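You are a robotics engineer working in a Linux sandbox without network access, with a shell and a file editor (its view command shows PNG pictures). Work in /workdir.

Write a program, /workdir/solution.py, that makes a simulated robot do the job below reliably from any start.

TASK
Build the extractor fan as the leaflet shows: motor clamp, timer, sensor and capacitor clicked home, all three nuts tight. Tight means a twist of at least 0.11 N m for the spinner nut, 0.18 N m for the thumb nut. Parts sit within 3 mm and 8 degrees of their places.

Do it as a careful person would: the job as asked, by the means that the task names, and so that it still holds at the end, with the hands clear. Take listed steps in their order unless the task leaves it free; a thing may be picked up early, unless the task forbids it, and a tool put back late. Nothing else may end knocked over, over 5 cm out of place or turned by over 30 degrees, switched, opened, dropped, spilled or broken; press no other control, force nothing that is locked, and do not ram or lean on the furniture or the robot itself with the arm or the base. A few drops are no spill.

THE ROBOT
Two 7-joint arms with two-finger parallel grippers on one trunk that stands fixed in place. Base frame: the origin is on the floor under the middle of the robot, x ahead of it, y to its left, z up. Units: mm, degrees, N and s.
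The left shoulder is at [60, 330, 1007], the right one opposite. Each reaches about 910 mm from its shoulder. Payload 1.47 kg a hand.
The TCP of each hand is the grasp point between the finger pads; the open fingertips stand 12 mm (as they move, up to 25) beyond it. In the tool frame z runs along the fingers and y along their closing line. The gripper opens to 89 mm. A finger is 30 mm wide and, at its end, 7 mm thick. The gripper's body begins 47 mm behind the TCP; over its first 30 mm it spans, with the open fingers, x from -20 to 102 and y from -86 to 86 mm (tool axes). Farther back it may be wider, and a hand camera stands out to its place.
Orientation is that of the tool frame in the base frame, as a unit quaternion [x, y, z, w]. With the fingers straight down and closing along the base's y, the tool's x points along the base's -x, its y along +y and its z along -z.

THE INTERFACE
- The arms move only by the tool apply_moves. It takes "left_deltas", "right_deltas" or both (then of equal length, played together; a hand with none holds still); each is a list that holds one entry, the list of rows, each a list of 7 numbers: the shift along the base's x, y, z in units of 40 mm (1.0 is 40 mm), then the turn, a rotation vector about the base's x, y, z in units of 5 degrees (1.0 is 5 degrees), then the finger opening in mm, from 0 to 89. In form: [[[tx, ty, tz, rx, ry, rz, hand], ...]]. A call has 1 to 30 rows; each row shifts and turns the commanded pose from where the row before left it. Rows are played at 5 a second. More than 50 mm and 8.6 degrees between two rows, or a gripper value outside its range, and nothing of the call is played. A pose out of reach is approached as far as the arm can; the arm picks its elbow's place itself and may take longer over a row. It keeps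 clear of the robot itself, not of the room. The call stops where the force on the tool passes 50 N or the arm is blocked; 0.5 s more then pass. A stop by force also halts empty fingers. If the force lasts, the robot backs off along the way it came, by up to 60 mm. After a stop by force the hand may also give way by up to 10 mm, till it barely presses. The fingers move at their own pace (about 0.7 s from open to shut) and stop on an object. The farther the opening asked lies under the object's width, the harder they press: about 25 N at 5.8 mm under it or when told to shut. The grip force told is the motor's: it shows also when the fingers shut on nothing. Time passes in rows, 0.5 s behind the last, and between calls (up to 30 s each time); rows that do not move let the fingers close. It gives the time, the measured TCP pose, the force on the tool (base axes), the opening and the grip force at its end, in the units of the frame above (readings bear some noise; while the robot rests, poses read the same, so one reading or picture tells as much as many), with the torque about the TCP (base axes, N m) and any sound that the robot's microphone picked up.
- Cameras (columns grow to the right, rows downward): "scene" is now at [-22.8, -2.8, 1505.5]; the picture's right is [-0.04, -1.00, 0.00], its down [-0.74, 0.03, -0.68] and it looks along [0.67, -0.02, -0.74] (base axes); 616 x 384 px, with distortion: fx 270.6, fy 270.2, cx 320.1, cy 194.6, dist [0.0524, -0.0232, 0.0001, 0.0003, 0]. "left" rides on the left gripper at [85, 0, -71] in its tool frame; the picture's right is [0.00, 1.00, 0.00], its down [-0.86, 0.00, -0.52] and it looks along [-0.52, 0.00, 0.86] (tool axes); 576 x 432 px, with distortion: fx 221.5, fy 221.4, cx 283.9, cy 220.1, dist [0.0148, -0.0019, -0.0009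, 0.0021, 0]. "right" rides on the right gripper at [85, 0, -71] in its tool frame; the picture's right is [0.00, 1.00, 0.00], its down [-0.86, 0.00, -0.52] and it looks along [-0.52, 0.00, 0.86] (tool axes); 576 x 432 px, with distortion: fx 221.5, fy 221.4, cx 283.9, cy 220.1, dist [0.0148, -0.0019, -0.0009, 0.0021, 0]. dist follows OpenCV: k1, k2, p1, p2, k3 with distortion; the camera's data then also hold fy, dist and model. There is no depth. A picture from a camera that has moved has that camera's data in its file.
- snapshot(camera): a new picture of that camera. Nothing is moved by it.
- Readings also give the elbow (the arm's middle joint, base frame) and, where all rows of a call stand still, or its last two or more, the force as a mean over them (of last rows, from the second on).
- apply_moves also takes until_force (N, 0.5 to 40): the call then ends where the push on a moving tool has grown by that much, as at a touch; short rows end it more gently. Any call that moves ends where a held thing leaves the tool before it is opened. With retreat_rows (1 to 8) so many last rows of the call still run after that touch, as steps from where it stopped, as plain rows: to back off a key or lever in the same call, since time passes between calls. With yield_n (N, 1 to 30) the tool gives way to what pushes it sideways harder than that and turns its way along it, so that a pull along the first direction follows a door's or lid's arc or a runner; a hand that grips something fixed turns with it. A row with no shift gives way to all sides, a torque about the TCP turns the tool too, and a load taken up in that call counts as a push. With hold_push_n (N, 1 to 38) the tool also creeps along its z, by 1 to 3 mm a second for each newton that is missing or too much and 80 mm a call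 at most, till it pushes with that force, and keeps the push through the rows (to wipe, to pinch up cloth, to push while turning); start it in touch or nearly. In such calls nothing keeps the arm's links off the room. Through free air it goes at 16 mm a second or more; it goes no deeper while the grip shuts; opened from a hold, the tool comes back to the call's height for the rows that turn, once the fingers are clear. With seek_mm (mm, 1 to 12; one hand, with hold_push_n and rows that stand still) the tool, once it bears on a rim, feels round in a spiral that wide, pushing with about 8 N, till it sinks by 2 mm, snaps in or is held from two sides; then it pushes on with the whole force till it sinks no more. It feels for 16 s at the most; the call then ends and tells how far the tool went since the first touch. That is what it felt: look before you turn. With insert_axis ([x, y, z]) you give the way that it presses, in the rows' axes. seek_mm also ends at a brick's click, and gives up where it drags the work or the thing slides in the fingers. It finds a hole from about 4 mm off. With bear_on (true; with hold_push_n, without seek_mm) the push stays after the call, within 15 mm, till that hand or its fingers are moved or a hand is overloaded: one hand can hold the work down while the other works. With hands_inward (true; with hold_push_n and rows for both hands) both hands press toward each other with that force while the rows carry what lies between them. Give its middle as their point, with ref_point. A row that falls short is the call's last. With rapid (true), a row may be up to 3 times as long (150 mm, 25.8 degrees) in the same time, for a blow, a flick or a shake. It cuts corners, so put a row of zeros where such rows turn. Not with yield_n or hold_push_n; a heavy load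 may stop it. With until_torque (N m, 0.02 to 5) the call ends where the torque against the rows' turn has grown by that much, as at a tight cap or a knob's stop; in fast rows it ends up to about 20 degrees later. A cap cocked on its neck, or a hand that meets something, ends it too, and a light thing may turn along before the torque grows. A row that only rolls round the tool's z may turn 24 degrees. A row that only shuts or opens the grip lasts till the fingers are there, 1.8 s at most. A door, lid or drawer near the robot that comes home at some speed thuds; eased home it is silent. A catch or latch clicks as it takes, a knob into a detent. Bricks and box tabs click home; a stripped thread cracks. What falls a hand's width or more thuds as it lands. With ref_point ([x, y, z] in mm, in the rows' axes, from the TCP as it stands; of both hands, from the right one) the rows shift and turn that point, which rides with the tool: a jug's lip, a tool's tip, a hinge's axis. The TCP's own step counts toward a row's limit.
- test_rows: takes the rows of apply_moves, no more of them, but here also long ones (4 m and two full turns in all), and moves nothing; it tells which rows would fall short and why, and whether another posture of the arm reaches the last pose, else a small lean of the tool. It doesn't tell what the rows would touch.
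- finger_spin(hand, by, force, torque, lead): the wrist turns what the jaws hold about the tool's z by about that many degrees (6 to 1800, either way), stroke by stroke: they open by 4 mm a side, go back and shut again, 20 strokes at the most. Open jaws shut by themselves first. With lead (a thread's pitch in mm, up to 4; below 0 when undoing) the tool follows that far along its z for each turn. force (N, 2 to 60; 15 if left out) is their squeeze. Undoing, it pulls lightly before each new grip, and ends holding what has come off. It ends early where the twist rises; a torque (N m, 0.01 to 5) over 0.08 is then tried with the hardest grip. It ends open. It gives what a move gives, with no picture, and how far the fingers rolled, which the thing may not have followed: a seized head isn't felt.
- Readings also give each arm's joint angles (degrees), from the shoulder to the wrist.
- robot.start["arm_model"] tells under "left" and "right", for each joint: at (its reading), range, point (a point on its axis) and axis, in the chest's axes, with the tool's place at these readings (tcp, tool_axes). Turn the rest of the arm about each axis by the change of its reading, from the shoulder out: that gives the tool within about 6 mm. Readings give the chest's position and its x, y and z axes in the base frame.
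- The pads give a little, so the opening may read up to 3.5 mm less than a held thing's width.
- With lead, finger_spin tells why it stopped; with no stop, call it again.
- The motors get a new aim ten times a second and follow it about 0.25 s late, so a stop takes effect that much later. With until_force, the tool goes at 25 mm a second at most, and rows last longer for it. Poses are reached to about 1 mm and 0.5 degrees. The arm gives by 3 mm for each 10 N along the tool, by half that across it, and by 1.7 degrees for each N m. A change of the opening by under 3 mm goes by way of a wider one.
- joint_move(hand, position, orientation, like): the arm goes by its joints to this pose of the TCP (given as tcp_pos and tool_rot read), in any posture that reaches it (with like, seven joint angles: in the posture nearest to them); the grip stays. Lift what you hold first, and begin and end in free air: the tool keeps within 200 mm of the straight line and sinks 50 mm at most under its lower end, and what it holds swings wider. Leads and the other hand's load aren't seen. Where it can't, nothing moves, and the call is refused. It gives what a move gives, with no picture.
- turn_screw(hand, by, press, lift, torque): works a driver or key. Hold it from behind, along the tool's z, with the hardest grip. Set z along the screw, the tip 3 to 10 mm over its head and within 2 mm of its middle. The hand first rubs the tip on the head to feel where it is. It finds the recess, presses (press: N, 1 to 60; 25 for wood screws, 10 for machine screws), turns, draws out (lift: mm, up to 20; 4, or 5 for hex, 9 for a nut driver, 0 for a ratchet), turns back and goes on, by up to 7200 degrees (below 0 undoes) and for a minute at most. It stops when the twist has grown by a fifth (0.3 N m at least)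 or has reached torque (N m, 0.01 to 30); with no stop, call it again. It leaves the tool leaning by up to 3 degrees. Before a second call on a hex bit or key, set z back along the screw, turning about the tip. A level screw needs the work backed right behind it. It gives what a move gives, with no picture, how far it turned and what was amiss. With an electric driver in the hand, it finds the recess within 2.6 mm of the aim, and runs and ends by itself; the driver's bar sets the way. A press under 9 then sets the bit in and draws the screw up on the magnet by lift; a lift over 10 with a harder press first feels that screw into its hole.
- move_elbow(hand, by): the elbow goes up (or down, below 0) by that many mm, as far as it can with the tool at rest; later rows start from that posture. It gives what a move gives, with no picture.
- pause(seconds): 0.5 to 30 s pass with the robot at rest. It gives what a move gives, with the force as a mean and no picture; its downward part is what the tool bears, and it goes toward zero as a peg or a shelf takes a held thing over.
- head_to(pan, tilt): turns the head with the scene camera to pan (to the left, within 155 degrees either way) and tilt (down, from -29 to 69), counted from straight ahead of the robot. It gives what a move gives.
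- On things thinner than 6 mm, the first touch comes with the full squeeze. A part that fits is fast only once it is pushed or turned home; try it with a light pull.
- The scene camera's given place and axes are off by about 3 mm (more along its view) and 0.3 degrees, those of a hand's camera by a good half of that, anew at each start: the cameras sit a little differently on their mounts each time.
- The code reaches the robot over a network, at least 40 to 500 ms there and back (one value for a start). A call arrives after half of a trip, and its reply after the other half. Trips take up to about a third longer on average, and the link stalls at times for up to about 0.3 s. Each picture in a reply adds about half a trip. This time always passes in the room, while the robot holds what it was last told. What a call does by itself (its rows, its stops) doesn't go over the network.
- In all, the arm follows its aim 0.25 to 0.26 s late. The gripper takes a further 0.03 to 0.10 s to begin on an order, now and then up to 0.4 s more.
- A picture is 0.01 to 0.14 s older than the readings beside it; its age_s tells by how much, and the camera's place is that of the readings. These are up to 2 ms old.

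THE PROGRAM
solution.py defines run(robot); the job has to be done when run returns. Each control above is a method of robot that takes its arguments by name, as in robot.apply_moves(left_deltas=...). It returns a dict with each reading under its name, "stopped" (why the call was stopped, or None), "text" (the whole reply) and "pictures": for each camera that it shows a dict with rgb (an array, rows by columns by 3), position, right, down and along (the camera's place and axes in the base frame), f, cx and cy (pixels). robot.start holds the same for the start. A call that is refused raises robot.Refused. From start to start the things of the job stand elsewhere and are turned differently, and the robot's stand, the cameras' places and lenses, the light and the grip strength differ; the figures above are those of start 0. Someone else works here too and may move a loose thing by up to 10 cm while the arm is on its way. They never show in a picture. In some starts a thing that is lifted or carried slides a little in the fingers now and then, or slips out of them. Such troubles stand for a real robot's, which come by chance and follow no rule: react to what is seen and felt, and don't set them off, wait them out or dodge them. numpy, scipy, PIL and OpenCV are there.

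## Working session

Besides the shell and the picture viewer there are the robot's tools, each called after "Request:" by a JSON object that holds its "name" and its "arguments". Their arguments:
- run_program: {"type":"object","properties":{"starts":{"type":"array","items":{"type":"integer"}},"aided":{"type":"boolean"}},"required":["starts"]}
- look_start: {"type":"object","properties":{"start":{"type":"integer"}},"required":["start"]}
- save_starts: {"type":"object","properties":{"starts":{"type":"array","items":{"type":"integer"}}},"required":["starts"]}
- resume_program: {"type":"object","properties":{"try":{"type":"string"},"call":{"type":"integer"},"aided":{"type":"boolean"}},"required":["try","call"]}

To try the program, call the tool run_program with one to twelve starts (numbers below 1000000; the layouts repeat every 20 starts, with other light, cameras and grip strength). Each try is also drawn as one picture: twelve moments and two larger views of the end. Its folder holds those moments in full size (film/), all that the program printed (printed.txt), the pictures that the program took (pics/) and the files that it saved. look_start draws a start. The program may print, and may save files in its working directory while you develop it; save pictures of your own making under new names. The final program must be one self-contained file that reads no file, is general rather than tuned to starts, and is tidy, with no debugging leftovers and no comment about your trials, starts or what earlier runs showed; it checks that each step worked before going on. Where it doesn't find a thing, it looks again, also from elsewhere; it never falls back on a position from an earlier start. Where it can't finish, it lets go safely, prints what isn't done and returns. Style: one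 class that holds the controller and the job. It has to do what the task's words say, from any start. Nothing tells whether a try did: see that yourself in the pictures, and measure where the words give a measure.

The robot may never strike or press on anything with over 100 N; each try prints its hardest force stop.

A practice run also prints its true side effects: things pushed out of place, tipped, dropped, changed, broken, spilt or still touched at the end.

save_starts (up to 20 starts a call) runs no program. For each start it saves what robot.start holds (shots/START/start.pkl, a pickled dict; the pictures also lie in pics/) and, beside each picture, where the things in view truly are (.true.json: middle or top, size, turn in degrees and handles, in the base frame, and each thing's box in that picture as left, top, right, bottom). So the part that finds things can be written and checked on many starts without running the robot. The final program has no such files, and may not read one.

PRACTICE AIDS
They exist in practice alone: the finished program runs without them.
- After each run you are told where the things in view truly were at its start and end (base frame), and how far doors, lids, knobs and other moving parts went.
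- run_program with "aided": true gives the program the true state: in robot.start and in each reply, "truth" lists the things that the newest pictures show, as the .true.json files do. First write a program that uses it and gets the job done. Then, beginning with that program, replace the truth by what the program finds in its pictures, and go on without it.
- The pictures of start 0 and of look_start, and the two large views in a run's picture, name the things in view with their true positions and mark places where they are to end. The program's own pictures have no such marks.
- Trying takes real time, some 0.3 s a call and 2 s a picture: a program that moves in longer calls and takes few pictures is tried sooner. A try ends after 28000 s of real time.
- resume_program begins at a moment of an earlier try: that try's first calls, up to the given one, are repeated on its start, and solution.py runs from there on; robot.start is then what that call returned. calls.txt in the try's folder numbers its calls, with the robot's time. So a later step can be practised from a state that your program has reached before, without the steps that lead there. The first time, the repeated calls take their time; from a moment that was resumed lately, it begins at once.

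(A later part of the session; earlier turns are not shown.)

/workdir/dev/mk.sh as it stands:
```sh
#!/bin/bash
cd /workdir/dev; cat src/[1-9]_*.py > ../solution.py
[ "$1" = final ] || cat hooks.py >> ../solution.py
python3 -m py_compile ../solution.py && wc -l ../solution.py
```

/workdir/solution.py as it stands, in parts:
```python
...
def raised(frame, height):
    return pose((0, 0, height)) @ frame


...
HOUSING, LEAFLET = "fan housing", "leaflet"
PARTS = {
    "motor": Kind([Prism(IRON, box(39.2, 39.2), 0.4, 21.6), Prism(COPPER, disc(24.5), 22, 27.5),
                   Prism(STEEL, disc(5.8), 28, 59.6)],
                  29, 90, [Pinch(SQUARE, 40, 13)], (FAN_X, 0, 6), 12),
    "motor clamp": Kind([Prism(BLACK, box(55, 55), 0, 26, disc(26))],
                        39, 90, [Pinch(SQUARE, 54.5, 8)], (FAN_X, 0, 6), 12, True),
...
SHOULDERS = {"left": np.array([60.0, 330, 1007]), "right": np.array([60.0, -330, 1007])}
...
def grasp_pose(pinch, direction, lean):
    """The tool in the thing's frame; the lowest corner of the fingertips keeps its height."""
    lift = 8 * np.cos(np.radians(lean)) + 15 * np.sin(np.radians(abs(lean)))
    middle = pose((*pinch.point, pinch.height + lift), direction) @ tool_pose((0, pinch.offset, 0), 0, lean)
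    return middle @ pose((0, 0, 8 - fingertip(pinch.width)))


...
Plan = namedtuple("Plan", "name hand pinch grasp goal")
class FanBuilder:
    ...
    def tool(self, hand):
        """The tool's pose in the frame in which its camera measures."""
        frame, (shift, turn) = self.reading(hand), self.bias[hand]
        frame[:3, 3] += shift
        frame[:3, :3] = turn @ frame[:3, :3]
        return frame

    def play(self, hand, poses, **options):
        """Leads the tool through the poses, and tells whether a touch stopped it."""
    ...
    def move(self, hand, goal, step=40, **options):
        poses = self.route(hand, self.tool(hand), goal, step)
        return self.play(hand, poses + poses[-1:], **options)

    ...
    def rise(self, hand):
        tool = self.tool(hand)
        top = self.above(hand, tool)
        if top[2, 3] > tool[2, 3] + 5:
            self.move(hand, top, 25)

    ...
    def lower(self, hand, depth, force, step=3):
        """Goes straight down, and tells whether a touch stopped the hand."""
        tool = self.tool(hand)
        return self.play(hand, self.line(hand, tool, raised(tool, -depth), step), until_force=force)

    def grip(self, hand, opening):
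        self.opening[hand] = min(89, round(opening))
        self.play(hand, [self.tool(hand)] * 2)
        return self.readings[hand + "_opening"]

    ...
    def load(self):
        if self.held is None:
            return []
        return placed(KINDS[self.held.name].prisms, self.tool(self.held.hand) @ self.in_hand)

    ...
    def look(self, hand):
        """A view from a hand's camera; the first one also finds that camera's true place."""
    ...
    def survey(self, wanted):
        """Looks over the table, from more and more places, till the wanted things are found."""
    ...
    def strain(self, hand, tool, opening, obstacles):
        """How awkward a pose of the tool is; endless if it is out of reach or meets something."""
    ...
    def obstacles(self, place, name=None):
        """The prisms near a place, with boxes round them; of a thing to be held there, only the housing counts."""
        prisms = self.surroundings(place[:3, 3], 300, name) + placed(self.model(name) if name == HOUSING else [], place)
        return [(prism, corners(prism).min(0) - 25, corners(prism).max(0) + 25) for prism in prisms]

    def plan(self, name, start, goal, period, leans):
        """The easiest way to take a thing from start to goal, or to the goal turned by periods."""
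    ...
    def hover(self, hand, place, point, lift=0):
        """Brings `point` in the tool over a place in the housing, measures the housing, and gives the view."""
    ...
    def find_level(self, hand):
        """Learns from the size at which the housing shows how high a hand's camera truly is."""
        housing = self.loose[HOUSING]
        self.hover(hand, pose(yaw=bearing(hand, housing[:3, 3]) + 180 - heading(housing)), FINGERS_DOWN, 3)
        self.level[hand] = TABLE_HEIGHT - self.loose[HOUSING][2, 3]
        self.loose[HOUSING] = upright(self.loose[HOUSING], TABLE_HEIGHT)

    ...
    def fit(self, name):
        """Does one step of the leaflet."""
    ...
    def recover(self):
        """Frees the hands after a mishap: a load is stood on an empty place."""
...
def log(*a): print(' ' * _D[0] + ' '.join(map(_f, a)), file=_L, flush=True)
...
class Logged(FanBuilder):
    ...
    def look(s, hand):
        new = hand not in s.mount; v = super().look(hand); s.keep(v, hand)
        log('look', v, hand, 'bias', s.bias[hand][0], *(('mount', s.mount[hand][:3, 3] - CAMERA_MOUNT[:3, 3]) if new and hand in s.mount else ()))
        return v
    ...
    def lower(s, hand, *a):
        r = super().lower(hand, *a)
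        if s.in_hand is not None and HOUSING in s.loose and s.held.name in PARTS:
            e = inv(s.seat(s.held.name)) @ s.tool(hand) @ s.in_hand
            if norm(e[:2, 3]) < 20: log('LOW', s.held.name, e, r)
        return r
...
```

```bash
cd /workdir/dev; cat > exp1.py <<'E'

VAR = [None]
def _grab(s, name, z=0):
    kind = PARTS[name]; pinch = kind.pinches[0]; seat = s.loose[HOUSING] @ s.fitted[name]
    opts = [(s.strain(h, raised(seat, 8) @ grasp_pose(pinch, d, 0), pinch.width + 8, s.obstacles(seat)), h, d) for h in SHOULDERS for d in pinch.directions]
    _, hand, d = min(opts); grasp = grasp_pose(pinch, d, 0)
    if hand not in s.level: s.find_level(hand)
    s.hover(hand, s.fitted[name], inv(grasp))
    goal = s.loose[HOUSING] @ s.fitted[name] @ grasp
    s.opening[hand] = round(pinch.width + 12)
    s.move(hand, raised(goal, 50), 15); s.move(hand, raised(goal, z), 5, until_force=5)
    s.grip(hand, 0)
    return hand, Plan(name, hand, pinch, grasp, None)
def _pull(s, hand, n, step=1.5):
    for k in range(n):
        t = s.tool(hand); s.play(hand, [raised(t, step), raised(t, step), raised(t, step)], until_force=30)
def _build(s):
    var = int(abs(s.robot.start['left_tcp_pos'][0]) * 10) % 2
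    log('VARIANT', var); s.survey([LEAFLET, HOUSING])
    for name in ['motor', 'motor clamp'] + ['impeller'] * var + ['spinner nut']:
        for _ in range(3):
            try: s.recover(); s.fit(name); s.done.append(name); break
            except RuntimeError as e: print(name, e)
    s.recover()
    if var:
        log('UNDO NUT'); hand, plan = _grab(s, 'spinner nut')
        for _ in range(4):
            s.readings = s.robot.finger_spin(hand=hand, by=-1000, force=40, lead=-1.0)
            if 'come off' in str(s.readings['stopped']): break
        s.opening[hand] = 0; s.held, s.in_hand = plan, inv(plan.grasp); del s.fitted['spinner nut']; s.recover()
        log('PULL IMPELLER'); hand, plan = _grab(s, 'impeller'); _pull(s, hand, 8)
        s.held, s.in_hand = plan, inv(plan.grasp); del s.fitted['impeller']; s.look(hand); log(s.robot.truth); s.recover()
    log('PUSH CLAMP'); hand, plan = _grab(s, 'motor clamp')
    for f in (8, 14, 22): s.lower(hand, 10, f, 1.5)
    log('PULL CLAMP'); _pull(s, hand, 12); s.look(hand); log([(t['name'], t['foot_top_z']) for t in s.robot.truth])
    s.lower(hand, 30, 8, 1.5); s.grip(hand, 70); s.rise(hand)
Logged.build = _build
E
./mk.sh; cat exp1.py >> ../solution.py; python3 -c "
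import pickle
for s in range(20):
    d=pickle.load(open(f'/workdir/shots/{s}/start.pkl','rb')); print(s,int(abs(d['left_tcp_pos'][0])*10)%2,end='; ')"
```

```text
1305 ../solution.py
0 0; 1 0; 2 0; 3 1; 4 0; 5 0; 6 1; 7 0; 8 1; 9 0; 10 0; 11 1; 12 0; 13 0; 14 1; 15 1; 16 0; 17 0; 18 0; 19 1; 
```

Request:
{"name": "run_program", "arguments": {"starts": [0,1,4,3,6,8], "aided": true}}

```text
start 0: the program ran to its end; ended at 373 s after 115 calls; force stops 0; side effects: none; picture: runs/013_start0/film.png
truly, at the start (base frame, mm): fan housing middle [685.0, -146.0, 787.0], turned -92.0 degrees; fan motor middle [564.0, 22.0, 770.0], turned 174.0 degrees; impeller middle [749.0, 49.0, 751.0], turned 121.0 degrees; duct ring middle [731.0, 285.0, 775.0], turned -156.0 degrees; fan grille middle [811.0, -381.0, 751.0], turned 92.0 degrees; motor clamp middle [602.0, 184.0, 753.0], turned 175.0 degrees; timer module middle [644.0, -434.0, 758.0], turned 10.0 degrees; humidity sensor middle [539.0, -197.0, 758.0], turned 43.0 degrees; capacitor middle [779.0, -529.0, 760.0], turned 155.0 degrees; spinner nut middle [730.0, 139.0, 748.0], turned 78.0 degrees; thumb nut middle [594.0, -308.0, 748.0], turned -153.0 degrees; thumb nut middle [694.0, -335.0, 748.0], turned 65.0 degrees
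truly, at the end (base frame, mm): fan housing middle [681.0, -145.0, 787.0], turned -99.0 degrees; fan motor middle [687.0, -111.0, 776.0], turned 172.0 degrees; impeller middle [749.0, 49.0, 751.0], turned 121.0 degrees; duct ring middle [731.0, 285.0, 775.0], turned -156.0 degrees; fan grille middle [811.0, -381.0, 751.0], turned 92.0 degrees; motor clamp middle [687.0, -111.0, 759.0], turned 81.0 degrees; humidity sensor middle [539.0, -197.0, 758.0], turned 43.0 degrees; spinner nut middle [687.0, -111.0, 804.0], turned 55.0 degrees; thumb nut middle [594.0, -308.0, 748.0], turned -153.0 degrees; thumb nut middle [694.0, -335.0, 748.0], turned 65.0 degrees; fan leaflet middle [1013.0, -185.0, 873.0], turned -88.0 degrees

start 1: the program ran to its end; ended at 373 s after 119 calls; force stops 0; side effects: none; picture: runs/013_start1/film.png
truly, at the start (base frame, mm): fan housing middle [652.0, -156.0, 787.0], turned -4.0 degrees; fan motor middle [486.0, -101.0, 770.0], turned -99.0 degrees; impeller middle [501.0, 12.0, 751.0], turned 79.0 degrees; duct ring middle [551.0, 192.0, 775.0], turned 145.0 degrees; fan grille middle [689.0, -429.0, 751.0], turned -37.0 degrees; motor clamp middle [631.0, 57.0, 753.0], turned 130.0 degrees; timer module middle [442.0, -488.0, 758.0], turned 95.0 degrees; humidity sensor middle [560.0, -639.0, 758.0], turned 61.0 degrees; capacitor middle [460.0, -356.0, 760.0], turned 175.0 degrees; spinner nut middle [442.0, 114.0, 748.0], turned 8.0 degrees; thumb nut middle [521.0, -344.0, 748.0], turned -130.0 degrees; thumb nut middle [496.0, -610.0, 748.0], turned -84.0 degrees
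truly, at the end (base frame, mm): fan housing middle [652.0, -160.0, 787.0], turned -14.0 degrees; fan motor middle [618.0, -152.0, 776.0], turned -102.0 degrees; impeller middle [501.0, 12.0, 751.0], turned 79.0 degrees; duct ring middle [551.0, 192.0, 775.0], turned 145.0 degrees; fan grille middle [689.0, -429.0, 751.0], turned -37.0 degrees; motor clamp middle [618.0, -152.0, 759.0], turned 77.0 degrees; timer module middle [442.0, -488.0, 758.0], turned 95.0 degrees; capacitor middle [460.0, -356.0, 760.0], turned 175.0 degrees; spinner nut middle [618.0, -152.0, 804.0], turned -78.0 degrees; thumb nut middle [521.0, -344.0, 748.0], turned -130.0 degrees; thumb nut middle [496.0, -610.0, 748.0], turned -84.0 degrees; fan leaflet middle [937.0, -156.0, 873.0], turned -78.0 degrees

start 4: the program ran to its end; ended at 679 s after 291 calls; force stops 0; side effects: none; picture: runs/013_start4/film.png
truly, at the start (base frame, mm): fan housing middle [657.0, -18.0, 787.0], turned 165.0 degrees; fan motor middle [584.0, 127.0, 770.0], turned -92.0 degrees; impeller middle [694.0, 194.0, 751.0], turned 64.0 degrees; duct ring middle [599.0, 420.0, 775.0], turned -173.0 degrees; fan grille middle [671.0, -247.0, 751.0], turned -67.0 degrees; motor clamp middle [533.0, 249.0, 753.0], turned -110.0 degrees; timer module middle [459.0, 43.0, 758.0], turned 56.0 degrees; humidity sensor middle [468.0, -73.0, 758.0], turned -133.0 degrees; capacitor middle [483.0, -182.0, 760.0], turned -166.0 degrees; spinner nut middle [849.0, 251.0, 748.0], turned 133.0 degrees; thumb nut middle [521.0, -318.0, 748.0], turned 109.0 degrees; thumb nut middle [521.0, -236.0, 748.0], turned 180.0 degrees
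truly, at the end (base frame, mm): fan housing middle [574.0, 8.0, 787.0], turned 150.0 degrees; fan motor middle [603.0, -9.0, 776.0], turned -30.0 degrees; impeller middle [694.0, 194.0, 751.0], turned 64.0 degrees; duct ring middle [599.0, 420.0, 775.0], turned -173.0 degrees; fan grille middle [671.0, -247.0, 751.0], turned -67.0 degrees; motor clamp middle [603.0, -9.0, 759.0], turned -120.0 degrees; timer module middle [532.0, -120.0, 758.0], turned 0.0 degrees; humidity sensor middle [468.0, -73.0, 758.0], turned -133.0 degrees; capacitor middle [483.0, -182.0, 760.0], turned -166.0 degrees; spinner nut middle [529.0, -5.0, 754.0], turned 122.0 degrees; thumb nut middle [521.0, -318.0, 748.0], turned 109.0 degrees; thumb nut middle [521.0, -236.0, 748.0], turned 180.0 degrees; fan leaflet middle [928.0, -107.0, 873.0], turned -99.0 degrees
spinner nut the spinner nut slipped out of the fingers
spinner nut the spinner nut does not go into its seat
spinner nut the spinner nut did not come tight

start 3: the program ran to its end; ended at 575 s after 115 calls; force stops 0; side effects: extractor spinner is still touched; picture: runs/013_start3/film.png
truly, at the start (base frame, mm): fan housing middle [631.0, -143.0, 787.0], turned 85.0 degrees; fan motor middle [499.0, 25.0, 770.0], turned 20.0 degrees; impeller middle [741.0, 112.0, 751.0], turned 131.0 degrees; duct ring middle [696.0, 337.0, 775.0], turned -66.0 degrees; fan grille middle [607.0, -404.0, 751.0], turned 106.0 degrees; motor clamp middle [574.0, 346.0, 753.0], turned -100.0 degrees; timer module middle [846.0, -385.0, 758.0], turned 38.0 degrees; humidity sensor middle [522.0, -529.0, 758.0], turned -136.0 degrees; capacitor middle [814.0, -498.0, 760.0], turned -127.0 degrees; spinner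 nut middle [591.0, 19.0, 748.0], turned -107.0 degrees; thumb nut middle [516.0, -234.0, 748.0], turned 83.0 degrees; thumb nut middle [730.0, -310.0, 748.0], turned 12.0 degrees
truly, at the end (base frame, mm): fan housing middle [625.0, -141.0, 787.0], turned 97.0 degrees; fan motor middle [629.0, -175.0, 776.0], turned 7.0 degrees; impeller middle [629.0, -175.0, 785.0], turned 98.0 degrees; duct ring middle [696.0, 337.0, 775.0], turned -66.0 degrees; fan grille middle [607.0, -404.0, 751.0], turned 106.0 degrees; motor clamp middle [629.0, -174.0, 760.0], turned -83.0 degrees; timer module middle [846.0, -385.0, 758.0], turned 38.0 degrees; humidity sensor middle [522.0, -529.0, 758.0], turned -136.0 degrees; capacitor middle [814.0, -498.0, 760.0], turned -127.0 degrees; spinner nut middle [630.0, -468.0, 865.0], turned 35.0 degrees; thumb nut middle [516.0, -234.0, 748.0], turned 83.0 degrees; thumb nut middle [730.0, -310.0, 748.0], turned 12.0 degrees
y", line 711, in travel
    self.move(hand, self.above(hand, goal))
    ~~~~~~~~~^^^^^^^^^^^^^^^^^^^^^^^^^^^^^^
  File "solution.py", line 690, in move
    return self.play(hand, poses + poses[-1:], **options)
           ~~~~~~~~~^^^^^^^^^^^^^^^^^^^^^^^^^^^^^^^^^^^^^
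  File "solution.py", line 642, in play
    raise RuntimeError(f"the {hand} arm fell short")
RuntimeError: the right arm fell short

start 6: the program ran to its end; ended at 594 s after 130 calls; force stops 0; side effects: extractor spinner is still touched; picture: runs/013_start6/film.png
truly, at the start (base frame, mm): fan housing middle [647.0, -129.0, 787.0], turned -2.0 degrees; fan motor middle [702.0, 250.0, 770.0], turned 32.0 degrees; impeller middle [694.0, 90.0, 751.0], turned 43.0 degrees; duct ring middle [524.0, 71.0, 775.0], turned 99.0 degrees; fan grille middle [693.0, -317.0, 751.0], turned -19.0 degrees; motor clamp middle [489.0, 202.0, 753.0], turned -124.0 degrees; timer module middle [518.0, -276.0, 758.0], turned -49.0 degrees; humidity sensor middle [444.0, -549.0, 758.0], turned -175.0 degrees; capacitor middle [519.0, -374.0, 760.0], turned 153.0 degrees; spinner nut middle [466.0, -172.0, 748.0], turned 113.0 degrees; thumb nut middle [515.0, -504.0, 748.0], turned 2.0 degrees; thumb nut middle [601.0, -464.0, 748.0], turned 87.0 degrees
truly, at the end (base frame, mm): fan housing middle [640.0, -129.0, 787.0], turned -3.0 degrees; fan motor middle [606.0, -128.0, 776.0], turned -2.0 degrees; impeller middle [606.0, -128.0, 785.0], turned -4.0 degrees; duct ring middle [524.0, 71.0, 775.0], turned 99.0 degrees; fan grille middle [693.0, -317.0, 751.0], turned -19.0 degrees; motor clamp middle [607.0, -127.0, 760.0], turned 177.0 degrees; timer module middle [518.0, -276.0, 758.0], turned -49.0 degrees; humidity sensor middle [444.0, -549.0, 758.0], turned -175.0 degrees; capacitor middle [519.0, -374.0, 760.0], turned 153.0 degrees; spinner nut middle [668.0, -374.0, 862.0], turned -93.0 degrees; thumb nut middle [515.0, -504.0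, 748.0], turned 2.0 degrees; thumb nut middle [601.0, -464.0, 748.0], turned 87.0 degrees; fan leaflet middle [944.0, -170.0, 873.0], turned -86.0 degrees
y", line 711, in travel
    self.move(hand, self.above(hand, goal))
    ~~~~~~~~~^^^^^^^^^^^^^^^^^^^^^^^^^^^^^^
  File "solution.py", line 690, in move
    return self.play(hand, poses + poses[-1:], **options)
           ~~~~~~~~~^^^^^^^^^^^^^^^^^^^^^^^^^^^^^^^^^^^^^
  File "solution.py", line 642, in play
    raise RuntimeError(f"the {hand} arm fell short")
RuntimeError: the right arm fell short

start 8: the program ran to its end; ended at 488 s after 152 calls; force stops 0; side effects: none; picture: runs/013_start8/film.png
truly, at the start (base frame, mm): fan housing middle [603.0, 10.0, 787.0], turned 35.0 degrees; fan motor middle [575.0, 244.0, 770.0], turned 160.0 degrees; impeller middle [666.0, 222.0, 751.0], turned 2.0 degrees; duct ring middle [731.0, 407.0, 775.0], turned 2.0 degrees; fan grille middle [762.0, -257.0, 751.0], turned -21.0 degrees; motor clamp middle [542.0, 369.0, 753.0], turned 99.0 degrees; timer module middle [822.0, -80.0, 758.0], turned 132.0 degrees; humidity sensor middle [808.0, -393.0, 758.0], turned 38.0 degrees; capacitor middle [568.0, -228.0, 760.0], turned -69.0 degrees; spinner nut middle [501.0, 190.0, 748.0], turned -82.0 degrees; thumb nut middle [589.0, -433.0, 748.0], turned 170.0 degrees; thumb nut middle [507.0, -201.0, 748.0], turned 179.0 degrees
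truly, at the end (base frame, mm): fan housing middle [600.0, 11.0, 787.0], turned 35.0 degrees; impeller middle [672.0, -114.0, 779.0], turned -25.0 degrees; duct ring middle [731.0, 407.0, 775.0], turned 2.0 degrees; fan grille middle [762.0, -257.0, 751.0], turned -21.0 degrees; motor clamp middle [672.0, -114.0, 753.0], turned 36.0 degrees; timer module middle [822.0, -80.0, 758.0], turned 132.0 degrees; humidity sensor middle [808.0, -393.0, 758.0], turned 38.0 degrees; capacitor middle [568.0, -228.0, 760.0], turned -69.0 degrees; spinner nut middle [672.0, -114.0, 801.0], turned 110.0 degrees; thumb nut middle [589.0, -433.0, 748.0], turned 170.0 degrees; thumb nut middle [507.0, -201.0, 748.0], turned 179.0 degrees; fan leaflet middle [993.0, -54.0, 873.0], turned -100.0 degrees
ion.py", line 701, in rise
    self.move(hand, top, 25)
    ~~~~~~~~~^^^^^^^^^^^^^^^
  File "solution.py", line 690, in move
    return self.play(hand, poses + poses[-1:], **options)
           ~~~~~~~~~^^^^^^^^^^^^^^^^^^^^^^^^^^^^^^^^^^^^^
  File "solution.py", line 640, in play
    raise RuntimeError(f"the {name} slipped out of the fingers")
RuntimeError: the impeller slipped out of the fingers
```

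```bash
cd /workdir/runs; for r in 0 1 3 6 8; do echo == $r; grep -n "finge\|!\|heard\|UNDO\|PU[LS]" 013_start$r/log.txt | cut -c1-250; done; for r in 0 1; do sed -n '/PUSH CLAMP/,$p' 013_start$r/log.txt | cut -c1-200; done
```

```text
== 0
107:  .50 apply t122 r n9 p[683.7, -111.7, 777.3] F[-0.3, 0.5, -1.6] M0.02 o54.9 {'stopped': "TOUCH 9", 'heard': 'snap'}
169:  .84 finge t187 r n0 p[685.6, -112.8, 828.2] F[1.4, 0.3, -0.1] M-0.02 o25.1 {'stopped': 'it has come off its thread and is still held', 'heard': 'pop', 'fingers rolled': 86.0, 'strokes': 2}
171:  .86 finge t250 r n0 p[685.8, -112.4, 826.4] F[-0.5, -0.6, -0.5] M0.0 o38.5 {'fingers rolled': 1000.0, 'strokes': 7}
173:  .88 finge t314 r n0 p[686.5, -112.0, 824.2] F[0.4, 0.7, 0.6] M-0.01 o38.8 {'fingers rolled': 1000.0, 'strokes': 7}
175:  .90 finge t332 r n0 p[685.3, -112.0, 824.0] F[-0.2, -0.2, -0.4] M-0.01 o39.9 {'stopped': 'the twist at the wrist rose to the torque asked for', 'fingers rolled': 84.0, 'strokes': 3}
177:PUSH CLAMP
184:.96 apply t344 r n2 p[685.2, -112.6, 777.2] F[-1.1, -2.5, 1.2] M0.0 o54.6 {'heard': 'snap'}
188:PULL CLAMP
== 1
109:  .50 apply t117 r n11 p[618.3, -153.5, 775.3] F[-0.2, 0.2, -1.3] M0.0 o54.8 {'stopped': "TOUCH 11", 'heard': 'snap'}
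165:  .80 finge t219 r n0 p[618.0, -153.7, 826.8] F[0.3, 0.2, 0.3] M-0.01 o39.1 {'fingers rolled': 1000.0, 'strokes': 7}
167:  .82 finge t283 r n0 p[618.0, -152.7, 825.0] F[0.2, -0.2, 0.6] M-0.01 o38.9 {'fingers rolled': 1000.0, 'strokes': 7}
169:  .84 finge t302 r n0 p[618.6, -152.8, 824.7] F[-0.4, 1.1, 0.0] M0.01 o38.4 {'stopped': 'the twist at the wrist rose to the torque asked for', 'fingers rolled': 148.0, 'strokes': 3}
171:PUSH CLAMP
190:.100 apply t348 r n2 p[619.4, -153.4, 774.6] F[0.3, 0.7, 0.1] M0.0 o55.4 {'heard': 'pop'}
191:.101 apply t349 r n7 p[619.6, -153.8, 774.8] F[0.2, -0.1, -0.1] M0.02 o55.4 {'stopped': "TOUCH 4", 'heard': 'snap'}
194:PULL CLAMP
== 3
111:  .47 apply t123 l n12 p[624.6, -176.3, 778.5] F[-2.0, 0.6, -0.8] M0.07 o55.4 {'stopped': "TOUCH 12", 'heard': 'snap'}
216:  .100 finge t273 r n0 p[628.3, -177.0, 827.5] F[0.1, 0.0, 0.0] M-0.01 o38.6 {'fingers rolled': 1000.0, 'strokes': 7}
218:  .102 finge t314 r n0 p[628.3, -178.6, 827.0] F[-0.4, -1.5, 0.1] M0.04 o25.9 {'stopped': 'it has come off its thread and is still held', 'heard': 'pop', 'fingers rolled': 604.0, 'strokes': 5}
220:  .104 finge t363 r n0 p[628.1, -177.0, 825.6] F[-0.1, -0.5, 0.0] M0.01 o39.8 {'stopped': 'the twist at the wrist rose to the torque asked for', 'fingers rolled': 554.0, 'strokes': 6}
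222:UNDO NUT
230:.111 finge t436 r n0 p[628.9, -174.5, 825.1] F[-0.9, -0.3, 0.0] M-0.03 o39.8 {'fingers rolled': -731.0, 'strokes': 6}
231:.112 finge t511 r n0 p[628.7, -174.8, 829.5] F[0.3, -0.5, -0.1] M-0.03 o38.4 {'fingers rolled': -900.0, 'strokes': 6}
232:.113 finge t570 r n0 p[628.0, -175.5, 838.4] F[0.1, 0.5, -0.6] M-0.01 o25.2 {'stopped': 'it has come off its thread and is still held', 'fingers rolled': -720.0, 'strokes': 5}
236: !set_down RuntimeError('the right arm fell short')
237:!recover RuntimeError('the right arm fell short')
== 6
134:  .61 apply t148 r n4 p[605.5, -126.9, 776.6] F[-2.2, -0.1, 0.7] M-0.05 o54.7 {'stopped': "TOUCH 4", 'heard': 'snap'}
238:  .113 finge t238 r n0 p[606.7, -127.1, 829.7] F[-0.8, -0.3, 0.7] M0.01 o25.1 {'stopped': 'it has come off its thread and is still held', 'heard': 'pop', 'fingers rolled': 114.0, 'strokes': 2}
240:  .115 finge t304 r n0 p[606.8, -126.3, 826.5] F[0.3, -0.5, 1.2] M0.03 o38.7 {'fingers rolled': 1000.0, 'strokes': 7}
242:  .117 finge t368 r n0 p[606.3, -126.4, 824.3] F[0.0, 0.4, 0.8] M-0.03 o38.5 {'fingers rolled': 1000.0, 'strokes': 7}
244:  .119 finge t385 r n0 p[606.6, -127.0, 823.9] F[0.3, 0.2, 0.2] M-0.01 o39.2 {'stopped': 'the twist at the wrist rose to the torque asked for', 'fingers rolled': 42.0, 'strokes': 2}
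246:UNDO NUT
254:.126 finge t468 r n0 p[605.9, -127.8, 827.2] F[-0.3, -0.7, -0.2] M0.03 o39.3 {'fingers rolled': -901.0, 'strokes': 7}
255:.127 finge t544 r n0 p[605.6, -127.0, 831.6] F[0.6, 0.4, 0.2] M0.02 o39.3 {'fingers rolled': -900.0, 'strokes': 6}
256:.128 finge t590 r n0 p[605.7, -127.1, 839.1] F[0.3, -0.3, -0.5] M0.01 o25.8 {'stopped': 'it has come off its thread and is still held', 'fingers rolled': -540.0, 'strokes': 4}
260: !set_down RuntimeError('the right arm fell short')
261:!recover RuntimeError('the right arm fell short')
== 8
120:  .57 apply t130 l n7 p[573.3, -7.7, 776.6] F[-1.3, 2.1, 0.4] M-0.02 o54.9 {'stopped': "TOUCH 7", 'heard': 'snap'}
226:  .118 finge t276 r n0 p[573.1, -7.2, 826.9] F[0.1, 0.2, 0.0] M-0.01 o39.5 {'fingers rolled': 1000.0, 'strokes': 7}
228:  .120 finge t341 r n0 p[572.7, -7.1, 824.4] F[0.6, 0.6, 0.1] M0.01 o38.9 {'fingers rolled': 1000.0, 'strokes': 7}
230:  .122 finge t360 r n0 p[572.9, -6.7, 823.3] F[-0.8, -0.4, -0.5] M-0.05 o39.7 {'stopped': 'the twist at the wrist rose to the torque asked for', 'fingers rolled': 135.0, 'strokes': 3}
232:UNDO NUT
239:.129 finge t446 r n0 p[572.7, -8.6, 827.5] F[-0.1, 0.3, 0.5] M0.01 o39.7 {'fingers rolled': -901.0, 'strokes': 7}
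240:.130 finge t459 r n0 p[572.5, -8.3, 827.6] F[0.3, -0.2, 0.4] M-0.03 o25.2 {'stopped': 'it has come off its thread and is still held', 'heard': 'pop', 'fingers rolled': -60.0, 'strokes': 1}
250:PULL IMPELLER
271:!recover RuntimeError('the impeller slipped out of the fingers')
292:    raise RuntimeError(f"the {name} slipped out of the fingers")
293:RuntimeError: the impeller slipped out of the fingers
PUSH CLAMP
 .92 apply t337 r n12 p[685.9, -111.9, 881.6] F[0.7, 0.3, 0.1] M-0.01 o88.4 
 look v93 right bias [-0.53, -0.27, 1.2]
 CHANGE fan housing <684.5 -145.8 740.0 y-91.8 t0.0> <674.5 -145.8 740.0 y-91.8 t0.0>
 measure fan housing [0.32, 5.4, 0.0] [0.0, 0.0, -7.29] 0.83
.94 apply t340 r n5 p[686.4, -113.3, 824.1] F[0.0, 0.8, -0.1] M0.01 o65.6 
.95 apply t343 r n11 p[685.1, -111.6, 776.8] F[-0.1, -0.3, -0.7] M-0.01 o65.6 
.96 apply t344 r n2 p[685.2, -112.6, 777.2] F[-1.1, -2.5, 1.2] M0.0 o54.6 {'heard': 'snap'}
.97 apply t346 r n7 p[685.2, -112.6, 777.2] F[0.0, -2.2, -0.1] M0.03 o54.6 {'stopped': "TOUCH 3"}
.98 apply t348 r n7 p[685.2, -112.6, 777.2] F[-1.0, -2.5, 0.3] M0.0 o54.6 {'stopped': "TOUCH 7"}
.99 apply t350 r n7 p[685.2, -112.6, 777.1] F[-0.6, -1.4, 0.3] M-0.05 o54.6 {'stopped': "TOUCH 7"}
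PULL CLAMP
.100 apply t352 r n3 p[685.3, -112.5, 777.1] F[-2.1, -1.6, -0.4] M0.05 o54.6 
.101 apply t353 r n3 p[686.0, -111.5, 777.0] F[-0.4, -0.9, -3.3] M-0.07 o54.6 
.102 apply t354 r n3 p[686.0, -111.6, 777.6] F[-1.1, -0.5, -5.6] M-0.02 o54.6 
.103 apply t355 r n3 p[686.0, -111.3, 779.1] F[-0.2, 0.0, -5.4] M-0.02 o54.6 
.104 apply t357 r n3 p[686.1, -112.3, 781.1] F[0.2, -0.6, -4.9] M0.01 o54.6 
.105 apply t358 r n3 p[686.0, -112.4, 783.6] F[-0.2, -0.3, -4.5] M-0.01 o54.6 
.106 apply t359 r n3 p[685.9, -111.3, 785.0] F[-0.4, -0.3, -4.5] M0.01 o54.6 
.107 apply t360 r n3 p[686.0, -111.2, 787.1] F[0.1, 0.6, -5.3] M-0.04 o54.6 
.108 apply t362 r n3 p[686.0, -111.2, 788.3] F[0.4, 1.1, -5.5] M0.02 o54.6 
.109 apply t363 r n3 p[686.0, -112.1, 789.1] F[0.2, -0.8, -4.7] M-0.05 o54.6 
.110 apply t364 r n3 p[686.2, -112.1, 790.3] F[0.2, 0.7, -6.2] M0.02 o54.6 
.111 apply t365 r n3 p[686.1, -112.1, 791.3] F[0.0, -0.3, -4.9] M0.01 o54.6 
look v112 right bias [-0.76, -0.35, 1.35]
[[fan housing [754.00 849.00]] [fan motor [760.00 821.00]] [impeller [740.00 762.00]] [duct ring [740.00 809.00]] [fan grille [740.00 762.00]] [motor clamp [760.00 786.00]]]
.113 apply t370 r n21 p[686.2, -110.9, 776.8] F[-0.3, -0.7, -1.6] M-0.05 o54.6 {'stopped': "TOUCH 19"}
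.114 apply t371 r n2 p[686.3, -111.9, 776.7] F[0.8, 0.1, 0.4] M0.0 o70.4 
.115 apply t373 r n6 p[687.7, -110.8, 884.4] F[0.9, -0.2, 0.2] M0.0 o70.4 
END [motor motor clamp spinner nut] real 436 cpu 46
PUSH CLAMP
 .86 apply t307 r n13 p[618.4, -152.4, 884.3] F[-0.5, 0.0, -0.2] M0.01 o88.9 
 look v87 right bias [1.01, 0.55, 1.02]
 TRUTH differs fan housing [652.00 -161.00 787.00] -13.00 0
 measure fan housing [0.11, -0.1, 0.0] [0.0, 0.0, -0.21] 0.21
  .88 apply t311 r n13 p[330.2, -480.0, 1015.6] F[0.2, 0.5, -0.2] M-0.03 o88.9 
  .89 head_ t312 r n0 p[330.3, -480.0, 1015.3] F[-0.7, 0.1, -0.7] M0.01 o88.9 
  .91 apply t317 l n16 p[594.3, 262.3, 1068.0] F[0.0, -0.1, 0.3] M0.01 o88.9 
  look v92 left bias [0.95, -1.5, 0.15]
  .93 apply t322 l n16 p[329.2, 480.1, 1020.6] F[0.4, -0.1, 0.1] M-0.02 o88.9 
  .94 apply t326 r n16 p[591.7, -328.4, 1072.1] F[-1.2, -0.7, -1.1] M0.0 o88.9 
  look v95 right bias [0.8, 0.9, 0.86]
  measure fan housing [-0.74, 1.88, 0.0] [0.0, 0.0, -0.52] 0.61
  CHANGE fan housing None <652.2 -160.5 740.0 y-13.6 t0.0>
 .96 apply t340 r n8 p[620.5, -153.9, 882.0] F[-0.6, 0.1, -0.2] M0.02 o88.9 
 look v97 right bias [0.82, 1.05, 0.83]
 measure fan housing [0.2, 0.28, 0.0] [0.0, 0.0, 0.17] 0.83
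.98 apply t343 r n5 p[618.0, -154.4, 826.9] F[-0.7, -0.2, -0.1] M0.02 o66.3 
.99 apply t346 r n12 p[619.7, -153.2, 774.7] F[0.7, 0.7, 0.1] M0.01 o66.3 
.100 apply t348 r n2 p[619.4, -153.4, 774.6] F[0.3, 0.7, 0.1] M0.0 o55.4 {'heard': 'pop'}
.101 apply t349 r n7 p[619.6, -153.8, 774.8] F[0.2, -0.1, -0.1] M0.02 o55.4 {'stopped': "TOUCH 4", 'heard': 'snap'}
.102 apply t351 r n7 p[619.6, -153.8, 774.8] F[0.4, -0.4, 0.6] M0.0 o55.4 {'stopped': "TOUCH 7"}
.103 apply t353 r n7 p[619.7, -153.7, 774.8] F[-7.0, -4.3, 15.9] M0.05 o55.4 
PULL CLAMP
.104 apply t354 r n3 p[619.7, -153.7, 774.8] F[-8.7, -4.2, 15.0] M0.05 o55.4 
.105 apply t355 r n3 p[619.7, -153.7, 774.8] F[-7.6, -3.5, 13.0] M0.02 o55.4 
.106 apply t356 r n3 p[619.7, -153.8, 774.8] F[-6.3, -4.3, 11.9] M0.02 o55.4 
.107 apply t358 r n3 p[619.7, -153.8, 774.8] F[-1.9, -2.3, 6.2] M0.03 o55.4 
.108 apply t359 r n3 p[619.7, -153.8, 774.8] F[-0.2, -1.5, 4.7] M0.04 o55.4 
.109 apply t360 r n3 p[619.8, -153.8, 774.8] F[1.5, -1.8, 2.1] M0.02 o55.4 
.110 apply t361 r n3 p[619.7, -153.8, 774.8] F[3.0, -2.4, -0.7] M0.05 o55.4 
.111 apply t362 r n3 p[619.0, -152.9, 774.7] F[1.6, 0.4, -3.3] M-0.05 o55.4 
.112 apply t364 r n3 p[619.1, -152.8, 776.0] F[-1.0, 0.7, -6.6] M0.0 o55.4 
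.113 apply t365 r n3 p[618.8, -152.7, 777.1] F[0.5, 0.4, -4.8] M-0.02 o55.4 
.114 apply t366 r n3 p[619.7, -152.9, 778.4] F[0.6, -0.1, -6.0] M0.02 o55.4 
.115 apply t367 r n3 p[619.5, -152.8, 780.7] F[-0.1, -0.3, -5.7] M-0.01 o55.4 
look v116 right bias [0.77, 0.51, 1.01]
[[fan housing [744.00 841.00]] [fan motor [752.00 812.00]] [impeller [740.00 762.00]] [duct ring [740.00 809.00]] [fan grille [740.00 762.00]] [motor clamp [752.00 778.00]]]
.117 apply t370 r n21 p[619.5, -152.4, 774.9] F[-0.7, -0.4, -1.1] M-0.01 o55.4 {'stopped': "TOUCH 12"}
.118 apply t371 r n2 p[619.6, -152.4, 774.9] F[-0.4, -0.2, -0.2] M-0.02 o70.5 
.119 apply t373 r n6 p[619.2, -153.1, 882.8] F[0.1, 0.7, 0.5] M-0.01 o70.5 
END [motor motor clamp spinner nut] real 434 cpu 61
```

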